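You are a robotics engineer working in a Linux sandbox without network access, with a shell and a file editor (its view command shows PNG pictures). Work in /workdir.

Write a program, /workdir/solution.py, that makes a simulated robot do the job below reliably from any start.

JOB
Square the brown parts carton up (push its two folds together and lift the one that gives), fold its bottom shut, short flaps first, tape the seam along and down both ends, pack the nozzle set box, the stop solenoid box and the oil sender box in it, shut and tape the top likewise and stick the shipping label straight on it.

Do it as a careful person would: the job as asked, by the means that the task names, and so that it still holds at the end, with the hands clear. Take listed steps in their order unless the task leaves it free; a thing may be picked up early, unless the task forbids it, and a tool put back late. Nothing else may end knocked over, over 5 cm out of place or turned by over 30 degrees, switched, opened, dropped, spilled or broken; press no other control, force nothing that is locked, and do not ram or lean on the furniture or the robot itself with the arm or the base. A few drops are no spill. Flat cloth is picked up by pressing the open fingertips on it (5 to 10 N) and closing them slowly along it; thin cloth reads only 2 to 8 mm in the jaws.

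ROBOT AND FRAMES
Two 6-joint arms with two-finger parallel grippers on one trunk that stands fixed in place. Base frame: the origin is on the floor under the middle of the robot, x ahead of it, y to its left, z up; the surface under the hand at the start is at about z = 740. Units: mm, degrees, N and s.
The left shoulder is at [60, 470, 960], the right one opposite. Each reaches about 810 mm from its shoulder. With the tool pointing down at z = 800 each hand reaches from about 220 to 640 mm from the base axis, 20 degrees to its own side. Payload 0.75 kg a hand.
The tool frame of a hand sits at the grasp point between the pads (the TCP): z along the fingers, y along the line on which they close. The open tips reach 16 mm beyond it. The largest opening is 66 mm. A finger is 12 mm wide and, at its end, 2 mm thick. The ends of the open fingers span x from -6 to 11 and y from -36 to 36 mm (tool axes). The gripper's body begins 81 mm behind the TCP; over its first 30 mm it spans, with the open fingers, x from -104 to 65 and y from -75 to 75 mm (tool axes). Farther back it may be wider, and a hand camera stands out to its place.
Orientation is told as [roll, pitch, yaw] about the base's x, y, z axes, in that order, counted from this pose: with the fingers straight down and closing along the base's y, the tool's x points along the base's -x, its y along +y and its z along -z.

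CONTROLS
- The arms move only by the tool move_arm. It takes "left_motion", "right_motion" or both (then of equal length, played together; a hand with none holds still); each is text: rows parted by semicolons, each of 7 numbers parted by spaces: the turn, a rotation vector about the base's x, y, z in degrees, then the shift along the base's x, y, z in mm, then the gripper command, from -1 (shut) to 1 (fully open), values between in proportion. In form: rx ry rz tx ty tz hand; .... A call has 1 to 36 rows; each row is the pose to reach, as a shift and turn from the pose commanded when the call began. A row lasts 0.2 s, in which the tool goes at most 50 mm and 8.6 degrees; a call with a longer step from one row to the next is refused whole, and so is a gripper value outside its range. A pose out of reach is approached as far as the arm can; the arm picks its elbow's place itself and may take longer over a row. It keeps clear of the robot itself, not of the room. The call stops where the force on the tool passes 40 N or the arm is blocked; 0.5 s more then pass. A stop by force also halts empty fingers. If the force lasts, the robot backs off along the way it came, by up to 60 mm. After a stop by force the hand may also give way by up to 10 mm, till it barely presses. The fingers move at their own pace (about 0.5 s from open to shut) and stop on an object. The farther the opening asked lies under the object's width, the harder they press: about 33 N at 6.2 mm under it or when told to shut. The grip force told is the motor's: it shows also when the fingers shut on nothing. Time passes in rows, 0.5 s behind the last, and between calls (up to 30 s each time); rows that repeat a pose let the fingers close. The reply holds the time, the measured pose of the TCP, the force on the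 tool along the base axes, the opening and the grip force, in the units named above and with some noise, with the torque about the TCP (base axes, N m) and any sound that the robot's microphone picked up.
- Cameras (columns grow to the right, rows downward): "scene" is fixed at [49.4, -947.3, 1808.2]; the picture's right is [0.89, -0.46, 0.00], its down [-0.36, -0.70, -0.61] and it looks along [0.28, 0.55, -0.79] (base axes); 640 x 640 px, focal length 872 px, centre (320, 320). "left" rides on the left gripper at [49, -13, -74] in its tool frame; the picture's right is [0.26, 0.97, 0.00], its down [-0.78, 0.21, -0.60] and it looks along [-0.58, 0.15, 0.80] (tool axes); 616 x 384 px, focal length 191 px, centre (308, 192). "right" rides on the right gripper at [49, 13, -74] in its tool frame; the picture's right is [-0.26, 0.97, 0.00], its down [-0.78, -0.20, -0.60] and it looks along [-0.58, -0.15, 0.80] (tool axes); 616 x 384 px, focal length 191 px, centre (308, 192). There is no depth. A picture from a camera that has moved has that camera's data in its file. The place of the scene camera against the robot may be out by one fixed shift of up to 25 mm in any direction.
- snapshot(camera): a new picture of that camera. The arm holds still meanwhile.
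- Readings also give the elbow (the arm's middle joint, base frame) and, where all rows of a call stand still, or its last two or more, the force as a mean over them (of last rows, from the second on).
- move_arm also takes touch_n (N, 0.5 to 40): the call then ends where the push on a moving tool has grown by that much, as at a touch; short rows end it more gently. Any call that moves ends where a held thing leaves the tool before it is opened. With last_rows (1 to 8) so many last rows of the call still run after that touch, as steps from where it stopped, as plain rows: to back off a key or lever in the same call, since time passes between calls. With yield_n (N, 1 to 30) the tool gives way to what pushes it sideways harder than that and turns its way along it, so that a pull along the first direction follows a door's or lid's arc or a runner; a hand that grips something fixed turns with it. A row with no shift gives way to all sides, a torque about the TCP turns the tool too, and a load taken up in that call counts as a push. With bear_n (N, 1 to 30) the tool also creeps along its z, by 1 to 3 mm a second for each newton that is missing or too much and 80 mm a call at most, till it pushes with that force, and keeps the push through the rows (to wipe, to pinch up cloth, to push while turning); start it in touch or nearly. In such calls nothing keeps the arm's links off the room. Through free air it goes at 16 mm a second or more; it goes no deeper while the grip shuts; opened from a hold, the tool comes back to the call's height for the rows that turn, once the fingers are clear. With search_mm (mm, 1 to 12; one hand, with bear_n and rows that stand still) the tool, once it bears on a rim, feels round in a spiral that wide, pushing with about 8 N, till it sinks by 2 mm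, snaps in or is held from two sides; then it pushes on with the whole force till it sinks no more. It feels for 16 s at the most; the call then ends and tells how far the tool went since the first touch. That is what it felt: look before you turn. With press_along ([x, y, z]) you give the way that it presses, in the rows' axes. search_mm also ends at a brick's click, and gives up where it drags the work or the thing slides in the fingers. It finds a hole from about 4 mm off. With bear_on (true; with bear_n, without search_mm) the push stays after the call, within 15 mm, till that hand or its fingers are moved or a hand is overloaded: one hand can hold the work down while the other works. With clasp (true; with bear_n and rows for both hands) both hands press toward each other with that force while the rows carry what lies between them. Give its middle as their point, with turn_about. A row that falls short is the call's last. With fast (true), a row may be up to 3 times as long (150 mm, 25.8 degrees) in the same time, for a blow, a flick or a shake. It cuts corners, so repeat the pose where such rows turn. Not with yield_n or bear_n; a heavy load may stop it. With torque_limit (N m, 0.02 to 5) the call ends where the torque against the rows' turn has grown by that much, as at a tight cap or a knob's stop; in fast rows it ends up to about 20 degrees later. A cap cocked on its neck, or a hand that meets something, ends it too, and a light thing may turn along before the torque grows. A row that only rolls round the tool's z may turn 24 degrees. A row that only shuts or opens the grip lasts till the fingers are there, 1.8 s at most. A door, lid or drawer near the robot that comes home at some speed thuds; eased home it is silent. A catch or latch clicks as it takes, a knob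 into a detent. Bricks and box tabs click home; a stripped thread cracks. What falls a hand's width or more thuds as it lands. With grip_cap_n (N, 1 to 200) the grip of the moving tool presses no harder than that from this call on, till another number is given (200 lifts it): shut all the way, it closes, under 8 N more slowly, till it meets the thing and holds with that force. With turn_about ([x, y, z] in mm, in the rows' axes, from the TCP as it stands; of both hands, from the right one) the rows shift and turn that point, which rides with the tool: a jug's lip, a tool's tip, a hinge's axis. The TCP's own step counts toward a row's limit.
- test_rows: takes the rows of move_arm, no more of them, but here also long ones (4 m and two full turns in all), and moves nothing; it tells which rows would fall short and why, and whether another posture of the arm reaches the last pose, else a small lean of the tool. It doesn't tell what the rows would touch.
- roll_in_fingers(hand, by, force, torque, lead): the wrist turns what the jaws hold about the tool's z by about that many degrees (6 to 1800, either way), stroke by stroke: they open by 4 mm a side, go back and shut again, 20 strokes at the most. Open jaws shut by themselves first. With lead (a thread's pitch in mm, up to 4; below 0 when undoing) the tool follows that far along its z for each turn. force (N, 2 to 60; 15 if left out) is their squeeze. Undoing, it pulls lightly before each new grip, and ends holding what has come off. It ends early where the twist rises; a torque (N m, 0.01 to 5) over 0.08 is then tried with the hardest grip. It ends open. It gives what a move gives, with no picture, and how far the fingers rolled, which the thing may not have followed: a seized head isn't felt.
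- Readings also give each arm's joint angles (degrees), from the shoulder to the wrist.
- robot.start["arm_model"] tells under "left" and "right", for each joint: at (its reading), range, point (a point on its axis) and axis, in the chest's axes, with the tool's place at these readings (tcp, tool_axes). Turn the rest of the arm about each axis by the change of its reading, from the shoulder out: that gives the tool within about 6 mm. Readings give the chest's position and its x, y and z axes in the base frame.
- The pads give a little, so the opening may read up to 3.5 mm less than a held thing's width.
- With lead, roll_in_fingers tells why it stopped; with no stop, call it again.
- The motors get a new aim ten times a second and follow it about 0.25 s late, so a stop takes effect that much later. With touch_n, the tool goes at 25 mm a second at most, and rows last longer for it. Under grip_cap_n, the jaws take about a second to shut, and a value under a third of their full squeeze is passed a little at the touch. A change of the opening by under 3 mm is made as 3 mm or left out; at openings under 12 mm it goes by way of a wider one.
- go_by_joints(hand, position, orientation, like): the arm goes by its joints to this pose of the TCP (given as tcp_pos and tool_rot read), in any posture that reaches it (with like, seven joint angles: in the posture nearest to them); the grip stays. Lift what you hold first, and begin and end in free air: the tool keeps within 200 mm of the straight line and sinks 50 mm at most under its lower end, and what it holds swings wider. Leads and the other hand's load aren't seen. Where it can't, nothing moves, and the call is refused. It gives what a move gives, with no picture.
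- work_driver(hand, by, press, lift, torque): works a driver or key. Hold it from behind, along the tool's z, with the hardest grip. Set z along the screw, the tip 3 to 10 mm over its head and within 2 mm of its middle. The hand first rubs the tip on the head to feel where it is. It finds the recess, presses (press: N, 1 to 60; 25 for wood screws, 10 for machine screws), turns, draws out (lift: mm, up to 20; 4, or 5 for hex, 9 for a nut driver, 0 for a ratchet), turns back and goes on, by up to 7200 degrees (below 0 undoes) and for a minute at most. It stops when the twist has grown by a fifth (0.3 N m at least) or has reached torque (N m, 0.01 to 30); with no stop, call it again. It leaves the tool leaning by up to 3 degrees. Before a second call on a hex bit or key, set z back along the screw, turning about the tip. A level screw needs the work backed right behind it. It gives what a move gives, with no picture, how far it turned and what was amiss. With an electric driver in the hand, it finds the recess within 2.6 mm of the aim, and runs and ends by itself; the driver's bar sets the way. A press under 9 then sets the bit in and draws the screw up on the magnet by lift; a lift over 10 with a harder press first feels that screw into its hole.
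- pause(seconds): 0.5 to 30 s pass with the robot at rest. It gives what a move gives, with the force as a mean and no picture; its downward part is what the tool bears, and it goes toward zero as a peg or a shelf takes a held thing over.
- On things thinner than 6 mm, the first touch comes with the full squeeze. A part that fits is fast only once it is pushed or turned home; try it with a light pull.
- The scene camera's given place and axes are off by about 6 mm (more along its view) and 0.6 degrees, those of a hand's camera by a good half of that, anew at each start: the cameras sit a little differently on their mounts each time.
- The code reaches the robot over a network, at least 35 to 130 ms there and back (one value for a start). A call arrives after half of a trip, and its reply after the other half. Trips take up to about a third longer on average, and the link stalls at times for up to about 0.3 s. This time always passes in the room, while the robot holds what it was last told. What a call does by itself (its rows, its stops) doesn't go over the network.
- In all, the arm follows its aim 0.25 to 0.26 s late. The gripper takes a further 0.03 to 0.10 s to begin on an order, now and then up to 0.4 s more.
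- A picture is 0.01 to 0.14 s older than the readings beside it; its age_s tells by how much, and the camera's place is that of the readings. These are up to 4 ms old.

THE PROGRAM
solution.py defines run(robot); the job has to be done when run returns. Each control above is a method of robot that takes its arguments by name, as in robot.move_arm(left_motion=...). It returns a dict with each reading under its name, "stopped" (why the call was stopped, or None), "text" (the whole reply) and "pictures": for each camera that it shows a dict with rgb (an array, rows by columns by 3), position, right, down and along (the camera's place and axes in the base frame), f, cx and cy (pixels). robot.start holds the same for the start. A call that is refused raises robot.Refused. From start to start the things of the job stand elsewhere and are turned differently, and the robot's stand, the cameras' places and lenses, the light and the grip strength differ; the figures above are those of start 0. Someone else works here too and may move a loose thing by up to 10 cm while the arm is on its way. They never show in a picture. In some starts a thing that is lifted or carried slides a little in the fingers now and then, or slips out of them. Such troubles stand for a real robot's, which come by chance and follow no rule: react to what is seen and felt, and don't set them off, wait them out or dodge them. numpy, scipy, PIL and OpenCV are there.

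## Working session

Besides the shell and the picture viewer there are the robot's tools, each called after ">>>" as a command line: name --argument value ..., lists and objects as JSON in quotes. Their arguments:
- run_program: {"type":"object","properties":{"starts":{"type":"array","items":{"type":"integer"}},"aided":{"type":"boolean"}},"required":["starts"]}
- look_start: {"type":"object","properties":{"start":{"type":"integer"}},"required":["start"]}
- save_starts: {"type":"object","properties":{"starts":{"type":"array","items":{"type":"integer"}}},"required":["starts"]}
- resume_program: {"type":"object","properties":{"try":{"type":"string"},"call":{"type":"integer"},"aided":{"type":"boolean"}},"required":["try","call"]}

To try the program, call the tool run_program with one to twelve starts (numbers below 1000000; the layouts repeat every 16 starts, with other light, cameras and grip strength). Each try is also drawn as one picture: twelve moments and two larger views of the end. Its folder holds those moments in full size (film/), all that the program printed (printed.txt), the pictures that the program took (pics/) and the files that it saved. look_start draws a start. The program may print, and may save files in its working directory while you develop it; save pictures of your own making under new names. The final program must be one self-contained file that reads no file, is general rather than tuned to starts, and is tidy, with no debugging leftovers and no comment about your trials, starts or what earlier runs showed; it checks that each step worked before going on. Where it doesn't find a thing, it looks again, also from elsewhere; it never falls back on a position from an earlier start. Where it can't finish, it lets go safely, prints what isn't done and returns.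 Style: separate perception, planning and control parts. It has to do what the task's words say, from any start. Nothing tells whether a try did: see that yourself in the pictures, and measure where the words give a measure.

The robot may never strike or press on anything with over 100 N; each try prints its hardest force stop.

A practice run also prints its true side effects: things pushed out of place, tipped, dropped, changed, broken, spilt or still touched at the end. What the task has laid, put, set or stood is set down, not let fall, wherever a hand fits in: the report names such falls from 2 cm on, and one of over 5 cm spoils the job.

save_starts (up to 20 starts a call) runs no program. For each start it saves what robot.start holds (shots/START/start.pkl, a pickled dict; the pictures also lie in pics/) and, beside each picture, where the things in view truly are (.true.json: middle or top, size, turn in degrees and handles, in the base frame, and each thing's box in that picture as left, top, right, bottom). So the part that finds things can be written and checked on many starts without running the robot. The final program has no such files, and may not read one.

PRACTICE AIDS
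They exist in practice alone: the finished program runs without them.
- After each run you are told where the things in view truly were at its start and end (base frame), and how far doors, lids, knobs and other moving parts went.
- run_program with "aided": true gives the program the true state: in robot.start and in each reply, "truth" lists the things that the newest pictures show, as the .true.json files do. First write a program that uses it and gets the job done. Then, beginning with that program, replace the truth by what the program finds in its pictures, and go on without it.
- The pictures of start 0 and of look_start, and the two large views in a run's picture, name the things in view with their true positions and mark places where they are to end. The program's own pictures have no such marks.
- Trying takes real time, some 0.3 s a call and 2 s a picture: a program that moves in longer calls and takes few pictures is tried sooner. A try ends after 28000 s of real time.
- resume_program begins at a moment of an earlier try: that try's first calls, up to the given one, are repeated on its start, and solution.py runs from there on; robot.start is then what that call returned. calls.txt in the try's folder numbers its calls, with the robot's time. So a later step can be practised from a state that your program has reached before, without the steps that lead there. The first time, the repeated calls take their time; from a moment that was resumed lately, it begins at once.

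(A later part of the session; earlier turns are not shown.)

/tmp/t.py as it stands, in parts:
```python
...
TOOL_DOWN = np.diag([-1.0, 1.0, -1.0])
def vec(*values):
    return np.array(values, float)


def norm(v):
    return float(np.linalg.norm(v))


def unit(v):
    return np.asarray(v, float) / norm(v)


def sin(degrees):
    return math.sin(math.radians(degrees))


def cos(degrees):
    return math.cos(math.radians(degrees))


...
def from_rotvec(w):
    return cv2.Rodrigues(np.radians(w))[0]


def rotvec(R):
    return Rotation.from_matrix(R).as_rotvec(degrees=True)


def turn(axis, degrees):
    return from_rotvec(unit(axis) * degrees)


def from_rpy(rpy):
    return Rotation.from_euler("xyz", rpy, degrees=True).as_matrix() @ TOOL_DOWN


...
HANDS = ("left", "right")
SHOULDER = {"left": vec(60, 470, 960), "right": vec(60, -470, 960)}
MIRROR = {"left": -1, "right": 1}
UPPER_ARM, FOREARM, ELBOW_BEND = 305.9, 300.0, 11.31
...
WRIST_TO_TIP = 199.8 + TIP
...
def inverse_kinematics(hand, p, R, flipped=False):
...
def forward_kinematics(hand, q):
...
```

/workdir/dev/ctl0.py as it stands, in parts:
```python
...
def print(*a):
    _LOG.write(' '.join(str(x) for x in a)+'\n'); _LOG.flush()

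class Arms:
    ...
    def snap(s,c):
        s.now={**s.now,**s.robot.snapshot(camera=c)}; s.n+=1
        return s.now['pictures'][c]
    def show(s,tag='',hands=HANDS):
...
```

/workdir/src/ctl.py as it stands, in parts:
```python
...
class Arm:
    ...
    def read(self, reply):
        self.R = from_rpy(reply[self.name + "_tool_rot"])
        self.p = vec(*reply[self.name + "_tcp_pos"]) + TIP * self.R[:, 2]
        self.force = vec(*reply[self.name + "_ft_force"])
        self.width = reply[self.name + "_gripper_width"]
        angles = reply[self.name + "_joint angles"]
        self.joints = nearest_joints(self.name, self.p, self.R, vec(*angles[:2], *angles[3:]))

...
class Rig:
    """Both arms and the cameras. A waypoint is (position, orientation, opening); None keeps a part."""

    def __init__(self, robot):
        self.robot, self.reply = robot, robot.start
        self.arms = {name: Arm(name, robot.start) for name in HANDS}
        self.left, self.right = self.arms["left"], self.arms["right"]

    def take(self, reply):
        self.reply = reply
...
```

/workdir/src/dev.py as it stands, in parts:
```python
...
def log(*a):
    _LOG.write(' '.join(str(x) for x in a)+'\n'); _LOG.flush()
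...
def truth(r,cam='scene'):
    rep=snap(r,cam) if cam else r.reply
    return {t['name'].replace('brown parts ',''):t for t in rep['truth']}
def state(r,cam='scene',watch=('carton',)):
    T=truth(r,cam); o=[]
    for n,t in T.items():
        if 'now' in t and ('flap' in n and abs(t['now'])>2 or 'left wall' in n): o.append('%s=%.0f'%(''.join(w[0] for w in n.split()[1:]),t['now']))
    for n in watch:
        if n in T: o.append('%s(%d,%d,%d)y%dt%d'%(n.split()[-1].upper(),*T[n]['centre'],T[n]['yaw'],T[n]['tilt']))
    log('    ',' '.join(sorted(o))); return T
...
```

View /tmp/m.png

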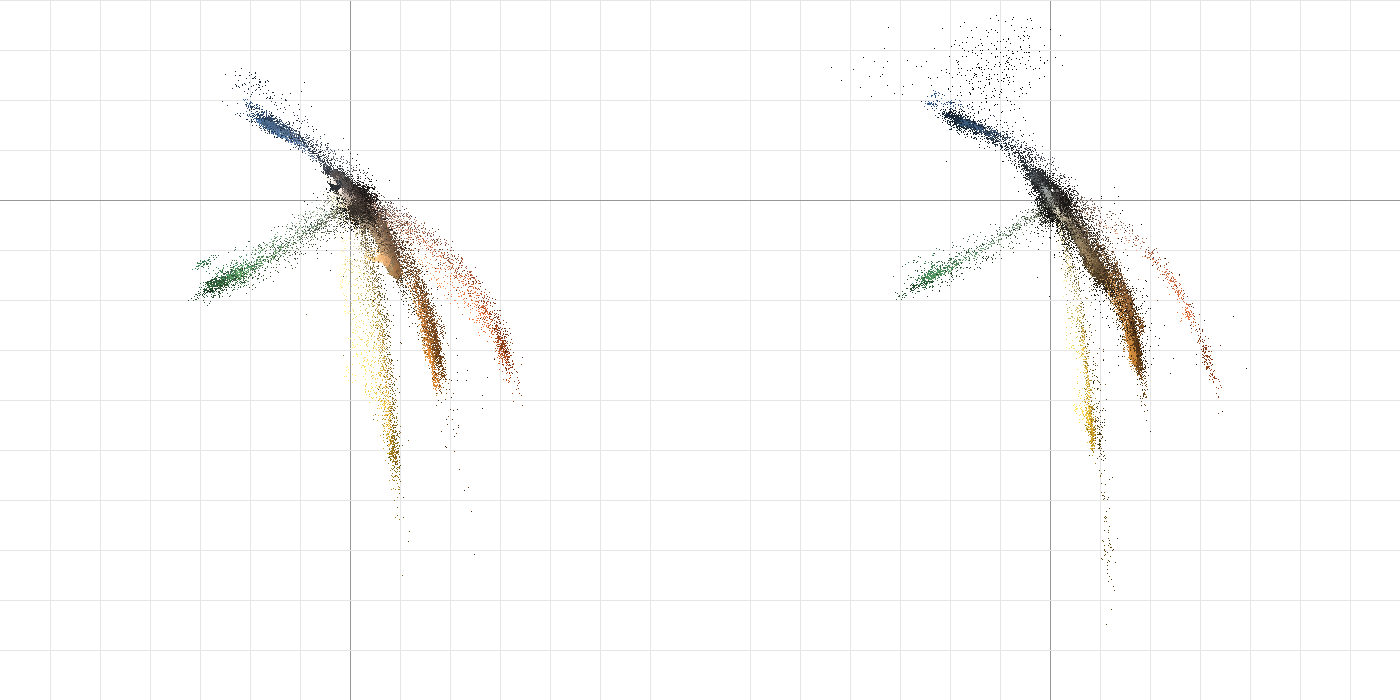

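```bash
cd /workdir; cat > src/see.py <<'E'


# ======================================================================================
# Perception: pictures
# ======================================================================================

# Hue range (degrees) and saturation range in white-balanced log-chroma.
COLOURS = {"card": (-78, -42, 0.2, 1.3), "tape": (-71, -54, 0.62, 2.0), "orange": (-54, -25, 0.55, 3.0),
           "yellow": (-105, -72, 0.55, 4.0), "green": (-170, -125, 0.33, 3.0), "blue": (118, 155, 0.28, 0.9)}


def chroma(rgb):
    return np.log((rgb[..., [0, 2]] + 4) / (rgb[..., [1]] + 4))


def pixel(values):
    return np.round(values * 16).astype(np.int32)


def outline(points):
    """Indices of the convex hull's corners, in the order that puts the outside to the edge's right."""
    return cv2.convexHull(points.astype(np.float32), clockwise=False, returnPoints=False)[:, 0]


class Picture:
    """A picture with its camera. `doubt` bounds the error of the camera's pose about `pivot`."""

    def __init__(self, data, pivot, doubt):
        self.rgb = cv2.GaussianBlur(np.asarray(data["rgb"], np.float32), (0, 0), 0.6)
        self.size = self.rgb.shape[:2]
        self.position = vec(*data["position"])
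        self.axes = np.array([data["right"], data["down"], data["along"]], float)
        self.f, self.centre = data["f"], vec(data["cx"], data["cy"]) - 0.5
        self.pivot, self.doubt = self.position if pivot is None else pivot, doubt
        self.hidden = np.zeros(self.size, np.uint8)
        self.masks = {}

    def placed(self, error):
        """The camera's position and axes after a turn (degrees) about the pivot and a shift."""
        R = from_rotvec(error[:3])
        return self.pivot + R @ (self.position - self.pivot) + error[3:], self.axes @ R.T

    def correct(self, error):
        self.position, self.axes = self.placed(error)

    def project(self, points, error=None):
        """Pixel coordinates; points behind the camera give NaN."""
        position, axes = (self.position, self.axes) if error is None else self.placed(error)
        q = (points - position) @ axes.T
        return self.centre + self.f * q[..., :2] / np.where(q[..., 2:] > 5, q[..., 2:], np.nan)

    def on_level(self, pixels, z):
        rays = (np.asarray(pixels, float) - self.centre) / self.f @ self.axes[:2] + self.axes[2]
        return self.position + rays * (z - self.position[2]) / rays[..., 2:]

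    def sample(self, layer, pixels, outside=0):
        flat = np.nan_to_num(pixels, nan=-99).clip(-99, 9999).astype(np.float32).reshape(-1, pixels.shape[-2], 2)
        values = cv2.remap(layer, flat, None, cv2.INTER_LINEAR, borderValue=(outside,) * 3)
        return values.reshape(pixels.shape[:-1] + layer.shape[2:])

    def shows(self, points):
        return self.sample(self.hidden, self.project(points), 1) == 0

    def silhouette(self, solids):
        mask = np.zeros(self.size, np.uint8)
        for solid in solids:
            corners = self.project(solid)
            corners = corners[~np.isnan(corners[:, 0])].clip(-4000, 4000)
            if len(corners) > 2:
                cv2.fillConvexPoly(mask, pixel(corners[outline(corners)]), 1, shift=4)
        return mask

    def table_colour(self):
        """The chroma and brightness of the grey table."""
        grid = np.stack(np.meshgrid(np.arange(255, 650, 5.0), np.arange(-600, 300, 5.0), [TABLE]), -1)[:, :, 0]
        colours = self.sample(self.rgb, self.project(grid))[self.shows(grid)]
        colours = colours[colours[:, 1] > 60]
        tints, grey = chroma(colours), np.zeros(2)
        for radius in (0.25, 0.15, 0.08, 0.05):
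            near = np.linalg.norm(tints - grey, axis=1) < radius
            if near.sum() < 30:
                return None
            grey = np.median(tints[near], axis=0)
        return grey, float(np.median(colours[near, 1]))

    def balance(self, grey, brightness):
        tint = (chroma(self.rgb) - grey).astype(np.float32)
        self.saturation = np.hypot(tint[..., 0], tint[..., 1])
        self.hue = np.degrees(np.arctan2(tint[..., 1], tint[..., 0]))
        self.value = self.rgb.max(axis=2) / brightness

    def mask(self, colour):
        if colour not in self.masks:
            low, high, least, most = COLOURS[colour]
            found = ((self.hue > low) & (self.hue < high) & (self.saturation > least) & (self.saturation < most)
                     & (self.value > 0.16))
            self.masks[colour] = (found & (self.hidden == 0)).astype(np.float32)
        return self.masks[colour]


# ======================================================================================
# Perception: fitting a model's outline to pictures
# ======================================================================================

def outline_samples(picture, parts, error, spacing=5.0):
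    """Points on the outline of each colour: vertex pairs, blend, pixel, outward normal and colour."""
    starts = np.cumsum([0] + [len(solid) for _, solid in parts])
    pixels = picture.project(np.vstack([solid for _, solid in parts]), error)
    hulls = {i: starts[i] + outline(pixels[starts[i]:starts[i + 1]]) for i in range(len(parts))
             if not np.isnan(pixels[starts[i]:starts[i + 1]]).any()}
    rows = []
    for i, hull in hulls.items():
        for a, b in zip(hull, np.roll(hull, -1)):
            n = min(150, int(norm(pixels[b] - pixels[a]) / spacing + 0.5)) if parts[i][0] else 0
            rows += [(a, b, (k + 0.5) / n, i) for k in range(n)]
    rows = np.array(rows).reshape(-1, 4)
    a, b, blend, owner = rows[:, 0].astype(int), rows[:, 1].astype(int), rows[:, 2:3], rows[:, 3].astype(int)
    along = pixels[b] - pixels[a]
    normals = along[:, ::-1] * (1, -1) / np.linalg.norm(along, axis=1, keepdims=True)
    points = pixels[a] + blend * along
    keep = np.ones(len(rows), bool)
    colours = np.array([parts[i][0] for i in owner])
    for i, hull in hulls.items():
        edges = pixels[np.roll(hull, -1)] - pixels[hull]
        offsets = (points + 1.5 * normals)[:, None] - pixels[hull]
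        inside = (offsets[..., 0] * edges[:, 1] - offsets[..., 1] * edges[:, 0] < 0).all(axis=1)
        keep &= ~(inside & (owner != i) & ((colours == parts[i][0]) | (parts[i][0] is None)))
    return a[keep], b[keep], blend[keep], points[keep], normals[keep], colours[keep]


def edge_offsets(picture, colour, points, normals, reach):
    """How far along each normal the colour ends (NaN if it doesn't), and whether that could be seen."""
    steps = np.arange(-reach - 3, reach + 4)
    lines = points[:, None] + normals[:, None] * steps[:, None]
    profile = picture.sample(picture.mask(colour), lines)
    blind = picture.sample(picture.hidden, lines, 1) > 0
    index = np.arange(3, len(steps) - 3)
    inner = (profile[:, index - 3] + profile[:, index - 2] + profile[:, index - 1]) / 3
    outer = (profile[:, index + 3] + profile[:, index + 2] + profile[:, index + 1]) / 3
    drop = np.where(blind[:, index + 3] | blind[:, index - 3], 0, inner - outer)
    best = np.argmax(drop - 0.25 * np.abs(steps[index]) / reach, axis=1)
    rows = np.arange(len(points))
    window = picture.sample(picture.rgb, lines)[rows[:, None], best[:, None] + np.arange(7)]
    contrast = window[:, 0] - window[:, -1]
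    share = ((window - window[:, -1:]) * contrast[:, None]).sum(axis=2) / ((contrast ** 2).sum(axis=1)[:, None] + 1)
    offsets = steps[index][best] - 3.5 + share.clip(0, 1).sum(axis=1)
    return np.where(drop[rows, best] > 0.55, offsets, np.nan), ~blind[:, reach:reach + 7].any(axis=1)


class Fit:
    """The parameters at which a model's outline best matches some pictures.

    `model(parameters)` gives a list of (colour, convex solid); a colour of None only hides. The
    cameras' poses are corrected along with the parameters, within their doubt.
    """

    def __init__(self, model, guess, spread, pictures, reaches=(14, 10, 6, 4, 3, 3)):
        self.model, self.pictures, n = model, pictures, len(guess)
        self.prior = np.concatenate([guess, np.zeros(6 * len(pictures))])
        self.spread = np.concatenate([spread, *(picture.doubt for picture in pictures)])
        self.state = self.prior.copy()
        for reach in reaches:
            self.step(n, reach)
        self.values, self.errors = self.state[:n], self.state[n:].reshape(-1, 6)
        self.sigma = np.sqrt(np.diag(self.covariance))[:n]

    def step(self, n, reach):
        def vertices(values):
            return np.vstack([solid for _, solid in self.model(values)])

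        values = self.state[:n]
        parts, here = self.model(values), vertices(values)
        nudged = [vertices(values + 0.1 * change) for change in np.eye(n)]
        jacobians, offsets, self.seen, self.matched = [np.zeros((0, len(self.state)))], [[]], [], []
        for k, picture in enumerate(self.pictures):
            own = slice(n + 6 * k, n + 6 * k + 6)
            error = self.state[own]
            a, b, blend, points, normals, colours = outline_samples(picture, parts, error)
            found, seen = np.full(len(a), np.nan), np.zeros(len(a), bool)
            for colour in set(colours):
                these = colours == colour
                found[these], seen[these] = edge_offsets(picture, colour, points[these], normals[these], reach)
            self.seen.append(int(seen.sum()))
            self.matched.append(int((seen & (np.abs(found) < 2.5)).sum()))
            J = np.zeros((len(a), len(self.state)))
            moved = [picture.project(other, error) for other in nudged]
            moved += [picture.project(here, error + 0.1 * change) for change in np.eye(6)]
            for column, pixels in zip([*range(n), *range(own.start, own.stop)], moved):
                J[:, column] = ((pixels[a] + blend * (pixels[b] - pixels[a]) - points) * normals).sum(axis=1) / 0.1
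            usable = ~np.isnan(found + J.sum(axis=1))
            jacobians.append(J[usable])
            offsets.append(found[usable])
        J, offsets = np.vstack(jacobians), np.concatenate(offsets)
        change = np.zeros(len(self.state))
        for scale in (reach, reach / 2, reach / 4, reach / 4):
            weights = 0.25 / (1 + ((offsets - J @ change) / scale) ** 2)
            self.covariance = np.linalg.inv(J.T @ (J * weights[:, None]) + np.diag(self.spread ** -2))
            change = self.covariance @ (J.T @ (weights * offsets) + (self.prior - self.state) / self.spread ** 2)
        self.state = self.state + change

    @property
    def agreement(self):
        """The share of the visible outline that the pictures bear out."""
        return sum(self.matched) / (sum(self.seen) + 5)
E
cat > src/things.py <<'E'


# ======================================================================================
# Shapes of the things and of the robot (lists of convex solids, each given by its corners)
# ======================================================================================

TABLE = 740.0
CARD = 3.5
HALF_LENGTH, HALF_WIDTH, WALL = 101.75, 71.75, 101.0
LONG_FLAP, SHORT_FLAP = 72.0, 67.0
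BOXES = {"nozzle set box": ("yellow", 105, 40, 32), "stop solenoid box": ("green", 85, 50, 45),
         "oil sender box": ("orange", 60, 40, 40)}


def block(xs, ys, zs):
    return np.array([(x, y, z) for x in xs for y in ys for z in zs], float)


def placed(solid, origin, R):
    return origin + solid @ R.T


def rod(a, b, radius, sides=8):
    axis = unit(b - a)
    across = unit(np.cross(axis, X if abs(axis[0]) < 0.8 else Y))
    angles = np.linspace(0, 2 * np.pi, sides, endpoint=False)[:, None]
    ring = radius * (np.cos(angles) * across + np.sin(angles) * np.cross(axis, across))
    return np.vstack([a + ring, b + ring])


def hand_solids(opening):
    """In the tool's axes, from the point between the fingertips."""
    solids = [block((-35, 25), (-75, 75), (-135, -97)), block((0, 70), (-25, 25), (-150, -96)),
              block((-122, -30), (-25, 25), (-170, -118)), rod(vec(0, 0, -130), vec(0, 0, -230), 42)]
    for side in (-1, 1):
        inner = opening / 2
        finger = np.vstack([block((-6, 11), (inner, inner + 4), (0,)), block((-16, 22), (inner, inner + 32), (-48,)),
                            block((-22, 26), (inner, inner + 42), (-80,))])
        solids.append(finger * (1, side, 1))
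    return solids


def arm_solids(hand, p, R, opening):
    q = inverse_kinematics(hand, p, R)
    swivel = turn(Z, MIRROR[hand] * q[0]) @ turn(Y, q[1])
    elbow = SHOULDER[hand] + swivel @ vec(sin(ELBOW_BEND), 0, cos(ELBOW_BEND)) * UPPER_ARM
    links = [rod(SHOULDER[hand] - 130 * Z, SHOULDER[hand] + 30 * Z, 75), rod(SHOULDER[hand], elbow, 50),
             rod(elbow - 45 * swivel[:, 1], elbow + 45 * swivel[:, 1], 65), rod(elbow, p - WRIST_TO_TIP * R[:, 2], 45)]
    return links + [placed(solid, p, R) for solid in hand_solids(opening)]


def box_model(name):
    colour, length, width, height = BOXES[name]
    solid = block((-length / 2, length / 2), (-width / 2, width / 2), (TABLE, TABLE + height))
    return lambda v: [(colour, placed(solid, vec(v[0], v[1], 0), turn(Z, v[2])))]


def flat_carton(v):
    """From the middle of the front wall, which lies underneath; x runs from the left fold to the right one."""
    solids = [block((-102, 242), (-52, 52), (741, 749)), block((-100, 39), (-118, 118), (745, 749)),
              block((43, 240), (-122, 122), (749, 752)), block((-100, 99), (-122, 122), (740, 743.5))]
    return [("card", placed(solid, vec(v[0], v[1], 0), turn(Z, v[2]))) for solid in solids]
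E
cat > dev/vis.py <<'E'
import pickle,json,glob,sys,time
exec(''.join(open('/workdir/src/%s.py'%n).read() for n in ('geo','things','see')))
np.set_printoptions(precision=1,suppress=True,linewidth=170)
def tipof(rep,h):
    R=from_rpy(rep[h+'_tool_rot']); return vec(*rep[h+'_tcp_pos'])+16*R[:,2],R,rep[h+'_gripper_width']
def mkpic(rep,cam,doubt,wb=None,st=None):
    d=dict(rep['pictures'][cam]); st=st or rep
    if d['rgb'].ndim<3: d['rgb']=cv2.imdecode(d['rgb'],1)
    P=Picture(d,None if cam=='scene' else tipof(st,cam)[0],vec(*doubt)); P.cam=cam
    P.hidden=P.silhouette([s for h in HANDS for s in (arm_solids(h,*tipof(st,h)) if h!=cam else arm_solids(h,*tipof(st,h))[-2:])])
    P.wb=wb or P.table_colour(); P.balance(*P.wb); return P
def draw(P,parts,err=None,scale=1,hid=True,im=None,col=None):
    if im is None:
        im=cv2.resize(P.rgb[:,:,::-1].clip(0,255).astype(np.uint8),None,fx=scale,fy=scale,interpolation=cv2.INTER_CUBIC)
        if hid:
            cs,_=cv2.findContours(P.hidden,cv2.RETR_LIST,cv2.CHAIN_APPROX_SIMPLE); cv2.drawContours(im,[(c*scale).astype(np.int32) for c in cs],-1,(255,0,255),1)
    if parts:
        a,b,bl,pts,nr,cols=outline_samples(P,parts,err,3)
        for c in set(cols):
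            k=cols==c; off,seen=edge_offsets(P,c,pts[k],nr[k],3)
            for p,o,s in zip(pts[k],off,seen):
                if np.abs(p).max()<3000: cv2.circle(im,tuple(pixel((p+.5)*scale-.5).tolist()),10,col or ((0,255,0) if abs(o)<2.5 else (0,0,255) if s else (255,128,0)),-1,cv2.LINE_AA,4)
    return im
def tile(ims,cols,out='/tmp/m.png'):
    h=max(i.shape[0] for i in ims); w=max(i.shape[1] for i in ims)
    ims=[np.pad(i,((0,h-i.shape[0]),(0,w-i.shape[1]),(0,0))) for i in ims]
    while len(ims)%cols: ims.append(ims[0]*0)
    cv2.imwrite(out,np.vstack([np.hstack(ims[i:i+cols]) for i in range(0,len(ims),cols)]))
def alltruth(S):
    T={}
    for s in S: T.update({t['name'].replace('brown parts ',''):t for t in s['truth']})
    return T
E
cat > /tmp/c3.py <<'E'
exec(open('/workdir/dev/vis.py').read())
S=pickle.load(open('/workdir/runs/071_start6/shots.pkl','rb')); T=alltruth(S)
print([k for k in S[1] if k!='pictures'][:8])
pv=lambda t:vec(*t['centre'][:2],t['yaw'])
parts=flat_carton(pv(T['carton']))+[p for n in BOXES for p in box_model(n)(pv(T[n]))]
ims=[]
for i in (0,3,5,8,16,22):
    s=S[i]; cam=list(s['pictures'])[0]; P=mkpic(s,cam,(4,4,4,10,10,10)); t=time.time()
    F=Fit(lambda v:parts,np.zeros(0),np.zeros(0),[P],(25,20,14,10,6,4,3,3)); print(cam,F.errors,F.seen,F.matched,round(time.time()-t,2))
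    ims.append(draw(P,parts,F.errors[0])[-384-(128 if cam=='scene' else 0):][:384])
tile(ims,2)
E
python3 /tmp/c3.py
```

```text
['stopped', 'text', 'taken', 'truth']Traceback (most recent call last):
  File "/tmp/c3.py", line 8, in <module>
    s=S[i]; cam=list(s['pictures'])[0]; P=mkpic(s,cam,(4,4,4,10,10,10)); t=time.time()
                                          ~~~~~^^^^^^^^^^^^^^^^^^^^^^^^
  File "<string>", line 10, in mkpic
  File "<string>", line 5, in tipof
KeyError: 'left_tool_rot'
```

View /tmp/m.png

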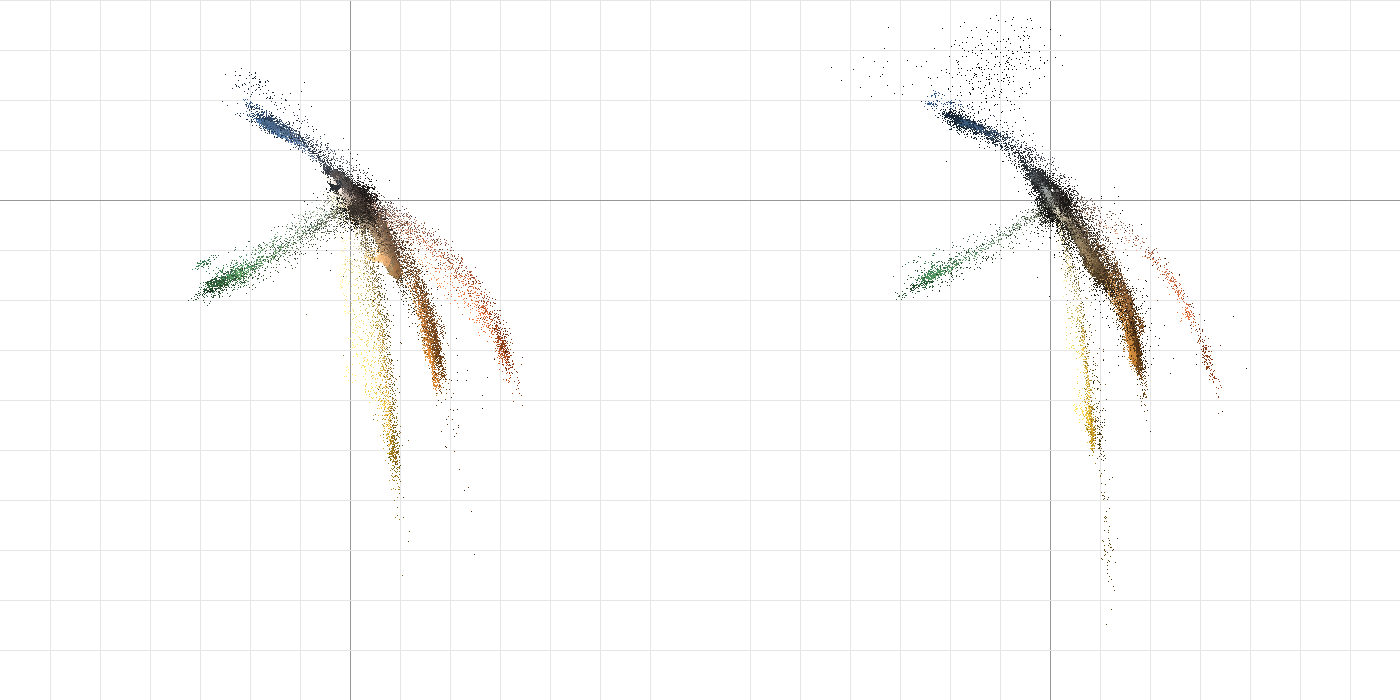

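```bash
cd /workdir; cat >> dev/vis.py <<'E'
def load71(st,run='071'):
    S=pickle.load(open(f'/workdir/runs/{run}_start{st}/shots.pkl','rb')); s0=pickle.load(open(f'/workdir/shots/{st}/start.pkl','rb'))
    ax=lambda d:np.array([d['right'],d['down'],d['along']],float)
    rel={}
    for h in HANDS:
        p,R,_=tipof(s0,h); d=s0['pictures'][h]; rel[h]=(R.T@(vec(*d['position'])-p),ax(d)@R)
    for s in S:
        for h,y in (('left',300),('right',-480)): s[h+'_tcp_pos']=[330,y,1096]; s[h+'_tool_rot']=[0,0,0]; s[h+'_gripper_width']=66
        for h,d in s['pictures'].items():
            if h in HANDS:
                u,_,v=np.linalg.svd(ax(d).T@rel[h][1]); R=u@v; p=vec(*d['position'])-R@rel[h][0]
                s[h+'_tcp_pos']=p-16*R[:,2]; s[h+'_tool_rot']=Rotation.from_matrix(R@TOOL_DOWN).as_euler('xyz',degrees=True)
    return S,rel
E
sed -i "s#^S=pickle.load.*; T=#S,rel=load71(6); print(S[1]['taken'],S[1]['text'][:300]); [print(load71(k)[1]['left'][0],load71(k)[1]['left'][1].round(3).tolist(),load71(k)[0][1]['pictures']['left']['f']) for k in (5,6,7)]; T=#" /tmp/c3.py; python3 /tmp/c3.py
```

```text
 taken
[ 48.5 -13.2 -90.1] [[0.257, 0.966, 0.001], [-0.775, 0.206, -0.598], [-0.578, 0.153, 0.802]] 191.3
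[ 48.9 -13.7 -90.2] [[0.255, 0.967, 0.001], [-0.775, 0.205, -0.597], [-0.578, 0.152, 0.802]] 191.3
[ 48.3 -12.2 -90.2] [[0.256, 0.967, -0.001], [-0.775, 0.205, -0.598], [-0.578, 0.154, 0.802]] 191.3
['stopped', 'text', 'taken', 'truth', 'left_tcp_pos', 'left_tool_rot', 'left_gripper_width', 'right_tcp_pos']
scene [[ 0.9 -0.4 -0.3  7.6 -7.5 -9.2]] [318] [249] 0.04
right [[-0.3 -1.4  2.8  6.6 10.2  4.8]] [233] [212] 0.03
right [[-0.4 -1.1  3.1  7.2 10.3  1.6]] [219] [216] 0.03
right [[-1.6 -2.6  2.8 -1.7  6.   1.5]] [171] [149] 0.03
left [[-2.9 -1.3  1.4 -6.  -6.4  3.3]] [209] [186] 0.02
left [[-1.6 -1.   1.8 -2.4 -4.2  3.9]] [169] [144] 0.03
```

View /tmp/m.png

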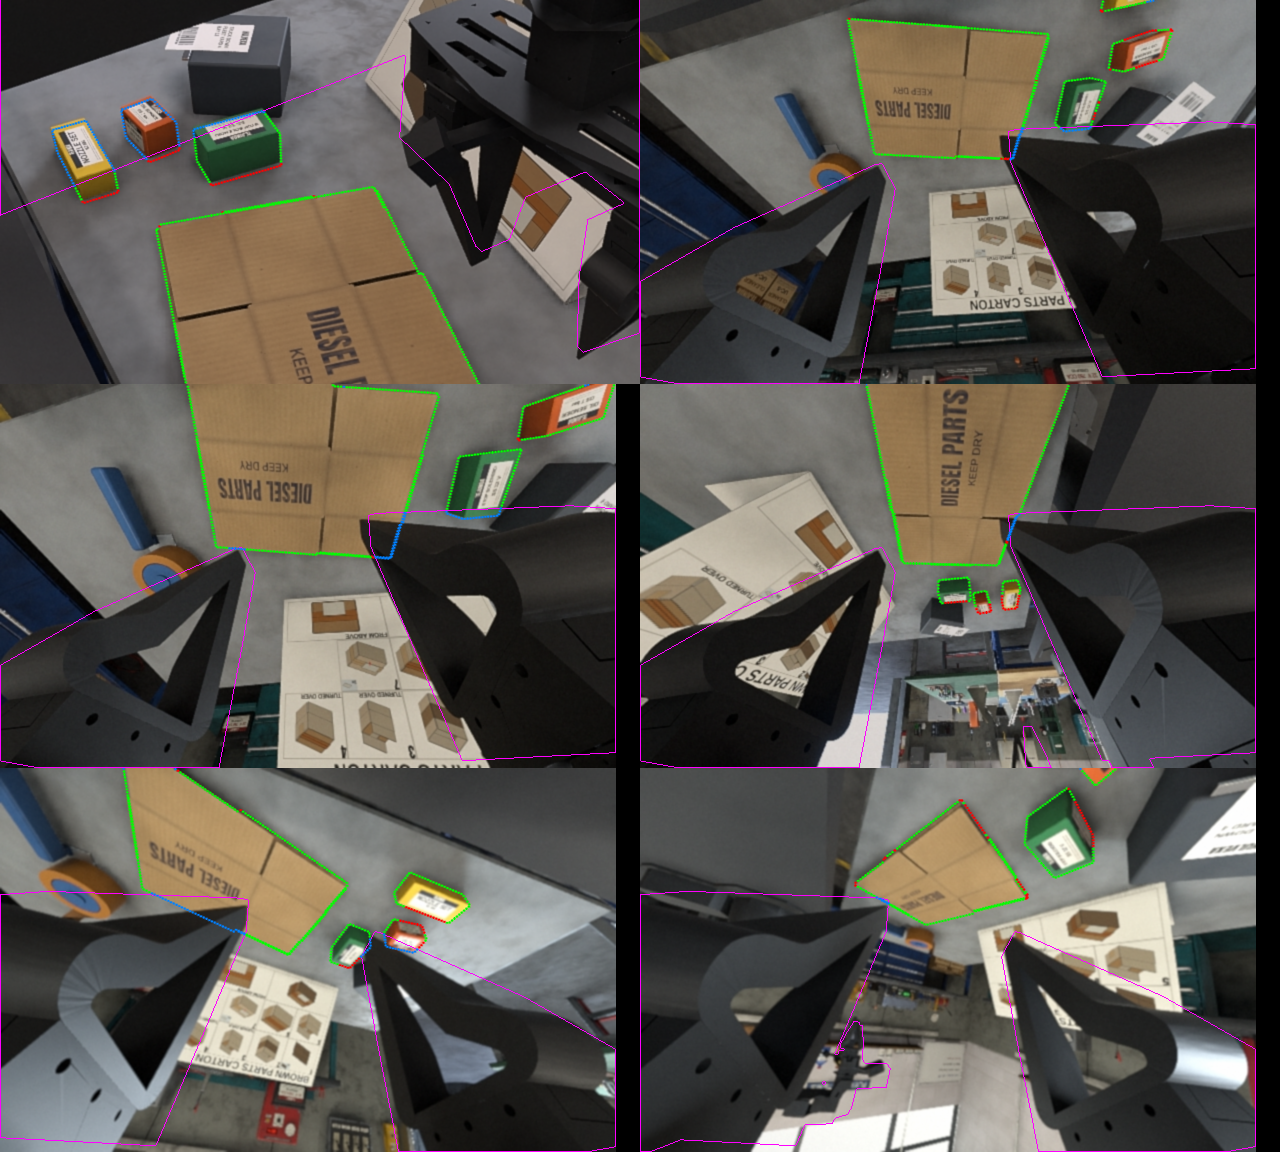

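```bash
cd /workdir; cat > /tmp/c4.py <<'E'
exec(open('/workdir/dev/vis.py').read())
pv=lambda t:vec(*t['centre'][:2],t['yaw'])
for st in (5,6,7):
    S,rel=load71(st); T=alltruth(S)
    parts=flat_carton(pv(T['carton']))+[p for n in BOXES for p in box_model(n)(pv(T[n]))]
    D={h:[] for h in HANDS}
    for s in S:
        cam=list(s['pictures'])[0]; P=mkpic(s,cam,(4,4,4,10,10,10))
        F=Fit(lambda v:parts,np.zeros(0),np.zeros(0),[P],(25,20,14,10,6,4,3,3))
        if cam=='scene': print(st,'scene',F.errors[0]); continue
        if F.agreement>.75 and F.matched[0]>100: D[cam].append((*tipof(s,cam)[:2],F.errors[0],F.covariance))
    for h in HANDS:
        def pred(x,p,R):
            q=inverse_kinematics(h,p,R); p2,R2=forward_kinematics(h,q+x[:6]); R2=R2@from_rotvec(x[9:12])
            return np.r_[rotvec(R2@R.T),p2-p+R@x[6:9]+x[12:15]]
        def res(x): return np.concatenate([np.linalg.cholesky(np.linalg.inv(C+np.diag([.1]*3+[1]*3))).T@(pred(x,p,R)-e) for p,R,e,C in D[h]]+[x/np.r_[[3]*6,[20]*3,[3]*3,[3]*3]])
        x=least_squares(res,np.zeros(15)).x; print(st,h,'dq',x[:6],'mount',x[6:9],x[9:12],'base',x[12:],'chi',round(np.sqrt((res(x)**2).mean()),2))
        if st!=7:
          for p,R,e,C in D[h]: print('   ',inverse_kinematics(h,p,R).round().astype(int),e,'tool',R.T@e[:3],R.T@e[3:],'res',e-pred(x,p,R))
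E
python3 /tmp/c4.py
```

```text
5 scene [ 0.4  0.   0.1  2.4 -4.6 -7.9]
5 left dq [ 0.5 -0.2 -0.5 -0.9 -0.4  2.4] mount [-1.4  3.2 -0. ] [-0.1  0.2 -2.4] base [-1.9  2.3 -2.8] chi 0.68
    [32 -7 92  0 96 32] [ 1.8 -1.   5.   4.  -3.5  0.2] tool [-1.8 -1.  -5. ] [-4.  -3.5 -0.2] res [ 1.5  0.2  0.7  1.9 -8.  -1. ]
    [ 65  34  47   0 100  65] [-0.6 -0.7  4.5  0.8  3.   2.7] tool [ 0.6 -0.8 -4.5] [-0.8  3.  -2.7] res [-0.1  0.3  0.1  1.4  0.5  0.8]
    [ 78  35  46 -15  95  76] [-2.2 -0.6  4.  -0.8  2.8  5. ] tool [ 1.1 -0.7 -4.4] [-0.5  2.8 -5. ] res [-0.2  0.2 -0.2  0.7  0.6  1.5]
    [57 42 44  8 98 58] [ 0.6 -1.2  4.3 -0.3  1.7  0.2] tool [ 0.2 -1.2 -4.4] [ 0.3  1.7 -0.1] res [ 0.1 -0.   0.1 -0.1 -0.4 -0.8]
    [67 30 54 -6 83 22] [-1.8 -0.3  4.2  1.7  0.9  4.5] tool [-0.  -1.5 -4.3] [-1.6  1.8 -4.2] res [-0.5  0.  -0.   0.8  0.6  0.9]
    [ 75  41  47 -13  99 118] [-2.5 -0.9  3.9 -0.8  3.8  4.2] tool [ 1.3  1.1 -4.4] [-3.2  3.2 -3.6] res [-0.6  0.9 -0.1  2.9  2.3  1.6]
    [ 52  35  48   9  85 -38] [-1.1 -0.5  3.6  1.5  3.1  0.4] tool [-1.3 -1.1 -3.3] [ 2.9  1.5 -1.1] res [-0.9 -0.1 -0.7  0.1  5.3 -2.3]
    [ 67  46  42  -6 105 156] [-1.3 -1.8  4.2 -4.6 -0.9  4.6] tool [ 0.7  1.3 -4.6] [-0.4  4.6 -4.6] res [-0.4  0.6  0.2  0.3 -0.6  2.8]
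    [ 43 -18 135  35  31 -52] [-0.6  1.7  2.7  2.3 -0.8  5. ] tool [-0.3 -0.  -3.3] [-4.4  1.8 -2.9] res [ 0.2  0.3 -0.3 -0.5 -0.5  2.5]
    [ 63 -16 111  -2  54   4] [-1.8  0.8  3.3  2.1  3.5  6.5] tool [-0.2 -1.1 -3.7] [-1.6  3.6 -6.7] res [-0.2  0.1 -0.2 -0.   3.5  2.6]
    [63 43 47  0 91 63] [-0.6 -1.2  4.3 -0.6  1.5  1.4] tool [ 0.6 -1.1 -4.3] [ 0.6  1.5 -1.4] res [-0.1 -0.   0.  -0.2 -0.2 -0.6]
    [ 65  34  45   0 100  65] [-0.6 -0.8  4.5  0.5  2.   3. ] tool [ 0.6 -0.8 -4.5] [-0.5  2.  -3. ] res [-0.   0.3  0.1  1.1 -0.5  1.1]
5 right dq [-0.6  0.9 -0.7  1.2  1.3 -2.7] mount [  3.3  -0.1 -15.9] [ 0.1  0.1 -2.7] base [ 3.1 -0.8 -2.4] chi 0.64
    [ 52  19  57   0 104  52] [-0.8  2.5  5.1  2.1 -0.3 11.1] tool [ 0.8  2.5 -5.1] [ -2.   -0.3 -11.1] res [-0.3  0.5  0.1  2.5  1.8  1.2]
    [ 70   3  86 -14  86  71] [-2.6  2.2  3.8 -2.3  0.3  9. ] tool [ 1.5  2.2 -4.4] [-0.1  0.3 -9.3] res [-0.2  0.4 -0.3  2.4  2.3  0.8]
    [ 44  34  49   7 104  45] [ 0.3  3.1  5.3  6.5  0.1 10.2] tool [ 0.6  3.1 -5.3] [ -4.7   0.1 -11.2] res [-0.4  1.1  0.4  4.4  3.  -0.2]
    [ 49 -11 108  -1  68   4] [-0.7  1.4  4.6  0.8 -8.2 10. ] tool [-1.6  1.4 -4.3] [  2.6  -6.3 -11. ] res [ 0.7  0.4  0.2  3.3 -1.9  0.4]
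    [ 68  34  46 -14 106 110] [-1.4  3.4  4.3 -1.  -0.9  9.6] tool [ 2.1  1.3 -5. ] [-2.5 -1.3 -9.3] res [ 0.4  0.4 -0.1  1.3 -2.9  2.7]
    [ 29   3  96  14  74 -64] [  1.4  -0.1   4.5   0.2 -10.6   7.4] tool [-1.1 -1.4 -4.4] [ 8.3 -0.2 -9.8] res [ 1.  -0.4 -0.  -2.9 -2.6 -2.8]
    [ -23  -28  143   42   73 -108] [  0.7  -2.9   3.8   1.4 -10.8   7.2] tool [-0.5 -1.7 -4.5] [  2.9  -5.1 -11.7] res [ 0.2 -0.1  0.2 -0.1  0.6 -4.7]
    [  7 -46 131  24  76 -55] [  0.1  -1.1   4.6  -2.7 -11.3   8.4] tool [-1.5 -0.6 -4.5] [  5.4  -3.3 -12.9] res [ 0.5 -0.2  0.1 -0.  -3.5 -3.3]
    [50 22 76  0 82 50] [-1.   3.3  4.7  4.3  1.5 10.2] tool [ 1.   3.3 -4.7] [ -4.4   1.5 -10.2] res [-0.6  1.3  0.1  5.2  4.   0.6]
    [ 53  20  56   0 104  52] [-0.8  2.5  5.   2.5 -0.4 11. ] tool [ 0.8  2.5 -5.1] [ -2.6  -0.4 -11. ] res [-0.3  0.6  0.1  3.1  1.7  1.2]
6 scene [ 0.9 -0.4 -0.3  7.6 -7.5 -9.2]
6 left dq [ 0.6 -0.6 -0.1 -0.9 -1.8  1.3] mount [ 3.1 -0.7  1.4] [-0.2 -0.  -1.3] base [-1.3  0.9 -2.8] chi 0.68
    [32 -7 92  0 96 32] [ 0.4 -2.8  2.6 -2.3 -7.4  3.9] tool [-0.4 -2.8 -2.6] [ 2.4 -7.4 -3.9] res [ 0.9 -0.2  0.4 -2.8 -4.4  4.2]
    [68 36 46  0 98 68] [-1.9 -1.9  2.2 -4.1 -6.6  1.2] tool [ 1.9 -1.9 -2.2] [ 4.1 -6.6 -1.3] res [-0.1 -0.2  0.  -0.   0.3 -0.5]
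    [ 79  38  46 -15  93  78] [-2.9 -1.3  1.4 -6.  -6.4  3.3] tool [ 2.4 -1.3 -2.1] [ 5.  -6.5 -4.6] res [-0.1  0.  -0.3 -0.9  1.   0.7]
    [61 43 46  8 96 61] [-1.2 -2.4  2.3 -2.8 -5.9 -0.4] tool [ 1.6 -2.3 -2.1] [ 2.7 -5.9  0.8] res [-0.1 -0.4  0.   0.6  1.3 -1.7]
    [70 38 42 -6 87 25] [-3.2 -0.9  1.4 -2.  -0.8  3.5] tool [ 1.2 -2.9 -1.8] [-0.1 -2.  -3.6] res [-0.8  0.4 -0.5  2.4  4.1 -0.1]
    [ 77  44  46 -13  99 120] [-3.2 -0.8  1.3 -0.5 -5.7  2.6] tool [ 2.4  1.7 -2.1] [ 3.5 -3.7 -3.7] res [-0.7  1.  -0.3  2.5  4.   1.8]
    [ 57  41  41   8  86 -33] [-0.9 -1.1  3.1 -1.  -6.7  7.2] tool [-1.8 -0.9 -2.7] [-8.4 -1.1 -5.2] res [ 0.8  0.4  0.7 -0.  -3.3  4.5]
    [ 69  45  49  -6  99 159] [-3.4 -0.2  2.7  5.  -9.7  7.6] tool [-0.5  3.4 -2.6] [ 7.4 -5.  -9.8] res [-1.4  2.   0.9  4.7  0.2  8.1]
    [ 55  -7 123  21  27 -30] [-1.6 -1.   1.8 -2.4 -4.2  3.9] tool [-1.4 -1.8 -1.2] [-4.8 -3.7 -1.1] res [ 0.3 -0.2  0.  -1.9 -1.6  1.5]
    [69 -3 98 -5 55 11] [-3.2 -1.   0.8 -2.7  0.3 -1.3] tool [ 0.2 -3.2 -1.1] [ 2.1 -2.2  0.3] res [-0.5 -0.3 -0.7  0.7  4.  -4.7]
    [66 45 45  0 90 66] [-1.7 -2.   2.1 -3.9 -7.4  1.4] tool [ 1.7 -2.  -2.1] [ 3.9 -7.4 -1.4] res [ 0.1 -0.2  0.  -0.2  0.5 -0.7]
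    [68 36 46  0 98 68] [-1.9 -2.   2.2 -4.8 -7.7  1.3] tool [ 1.9 -2.  -2.2] [ 4.8 -7.7 -1.3] res [-0.1 -0.2  0.1 -0.7 -0.8 -0.5]
6 right dq [ 1.2  0.6 -0.1 -1.6 -1.8 -0.9] mount [ -0.    6.3 -10.8] [ 0.2  0.1 -0.9] base [-1.  -3.4 -3.7] chi 0.65
    [46  6 76  0 98 46] [-0.3 -1.4  2.8  6.6 10.2  4.8] tool [ 0.3 -1.3 -2.8] [-6.7 10.2 -4.8] res [ 0.   0.6  0.1  3.6 -0.2  1. ]
    [ 66 -10 101 -14  83  67] [-0.2 -1.7  3.1  0.2 13.1  6.5] tool [-0.6 -1.7 -3.1] [-1.9 13.2 -6.2] res [-0.1  0.2 -0.2  1.7  1.3  0.3]
    [37 21 71  6 96 37] [-0.4 -1.1  3.1  7.2 10.3  1.6] tool [ 0.9 -1.1 -3. ] [-6.9 10.3 -2.8] res [-0.   0.8  0.2  2.8  0.4 -0.1]
    [ 39 -21 117   2  69  -7] [-0.  -1.9  3.1  1.3  0.6  6. ] tool [ 0.5 -1.3 -3.3] [-2.8 -0.6 -5.5] res [ 0.9  0.5  0.1  3.4 -4.  -0. ]
    [ 65  18  72 -14  95 109] [ 0.4 -1.2  3.3  4.1 10.5  5.4] tool [-1.9 -0.6 -2.9] [ 3.  10.3 -6.4] res [ 0.3  0.3  0.   2.  -1.9  1.5]
    [ 19  -3 104  15  75 -74] [-1.6 -2.6  2.8 -1.7  6.   1.5] tool [ 1.8  1.6 -3.3] [-6.2  1.8  0.1] res [-0.4 -0.2 -0.   0.1  8.6 -1.4]
    [ 55  37  47  -9 109 142] [ 1.1 -2.2  3.6 -0.3 -0.   3.1] tool [-3.1  1.  -2.9] [-0.8 -0.3 -3. ] res [ 0.9 -0.8  0.6 -6.4 -8.3  1.2]
    [ -41  -20  137   37   82 -123] [ -2.1  -0.7   2.5  -8.4 -13.   -4.2] tool [-0.6  1.8 -2.8] [14.3  3.4 -6.3] res [ 0.4 -0.   0.2  0.  -2.3 -2.2]
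    [-26 -42 130  30  91 -86] [ -2.   -1.    1.9  -4.  -13.4   0.4] tool [ 0.6  1.2 -2.5] [11.6 -3.2 -7.2] res [ 0.5  0.2  0.1  0.8 -4.1 -1.8]
    [44 11 92  0 77 43] [-1.2 -1.9  3.1  1.4 14.7  4.3] tool [ 1.2 -1.9 -3.1] [-1.5 14.7 -4.4] res [-0.8  0.  -0.3 -0.8  4.6  0.7]
    [46  6 76  0 99 46] [-0.3 -1.4  2.9  6.4 11.2  4.6] tool [ 0.3 -1.4 -2.9] [-6.4 11.2 -4.6] res [0.  0.6 0.1 3.4 0.6 0.7]
7 scene [-1.2  0.1  0.4  3.1 -3.9  0.1]
7 left dq [-1.3 -0.4 -0.1  4.4  0.8  1. ] mount [0.6 2.1 3.3] [ 0.3  0.2 -1. ] base [2.1 4.3 0.2] chi 0.74
7 right dq [-1.3  0.4 -0.7  2.5 -0.2  0.7] mount [-0.1 -0.3 -6.7] [-0.1  0.2  0.7] base [-7.   0.  -4.1] chi 0.94
```

```bash
cd /workdir; cat > /tmp/c5.py <<'E'
exec(open('/workdir/dev/vis.py').read())
ims=[]
for st in (5,6,7):
    S,rel=load71(st)
    for h in HANDS:
        L=[cv2.imdecode(s['pictures'][h]['rgb'],1) for s in S if h in s['pictures']]
        m=np.percentile(np.array(L),70,axis=0).astype(np.uint8)
        im=cv2.resize(m[110:290,150:466,::-1],None,fx=2.2,fy=2.2,interpolation=cv2.INTER_CUBIC)
        c,A=rel[h]
        for y in (-33,33):
            for x in (-6,11):
                q=A@(vec(x,y,0)-c); u=(vec(308,192)+191.3*q[:2]/q[2]-(150,110))*2.2
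                cv2.circle(im,tuple(u.astype(int).tolist()),2,(0,0,255) if x<0 else (0,255,0),-1)
        ims.append(im)
tile(ims,2)
E
python3 /tmp/c5.py
```

```text
(no output)
```

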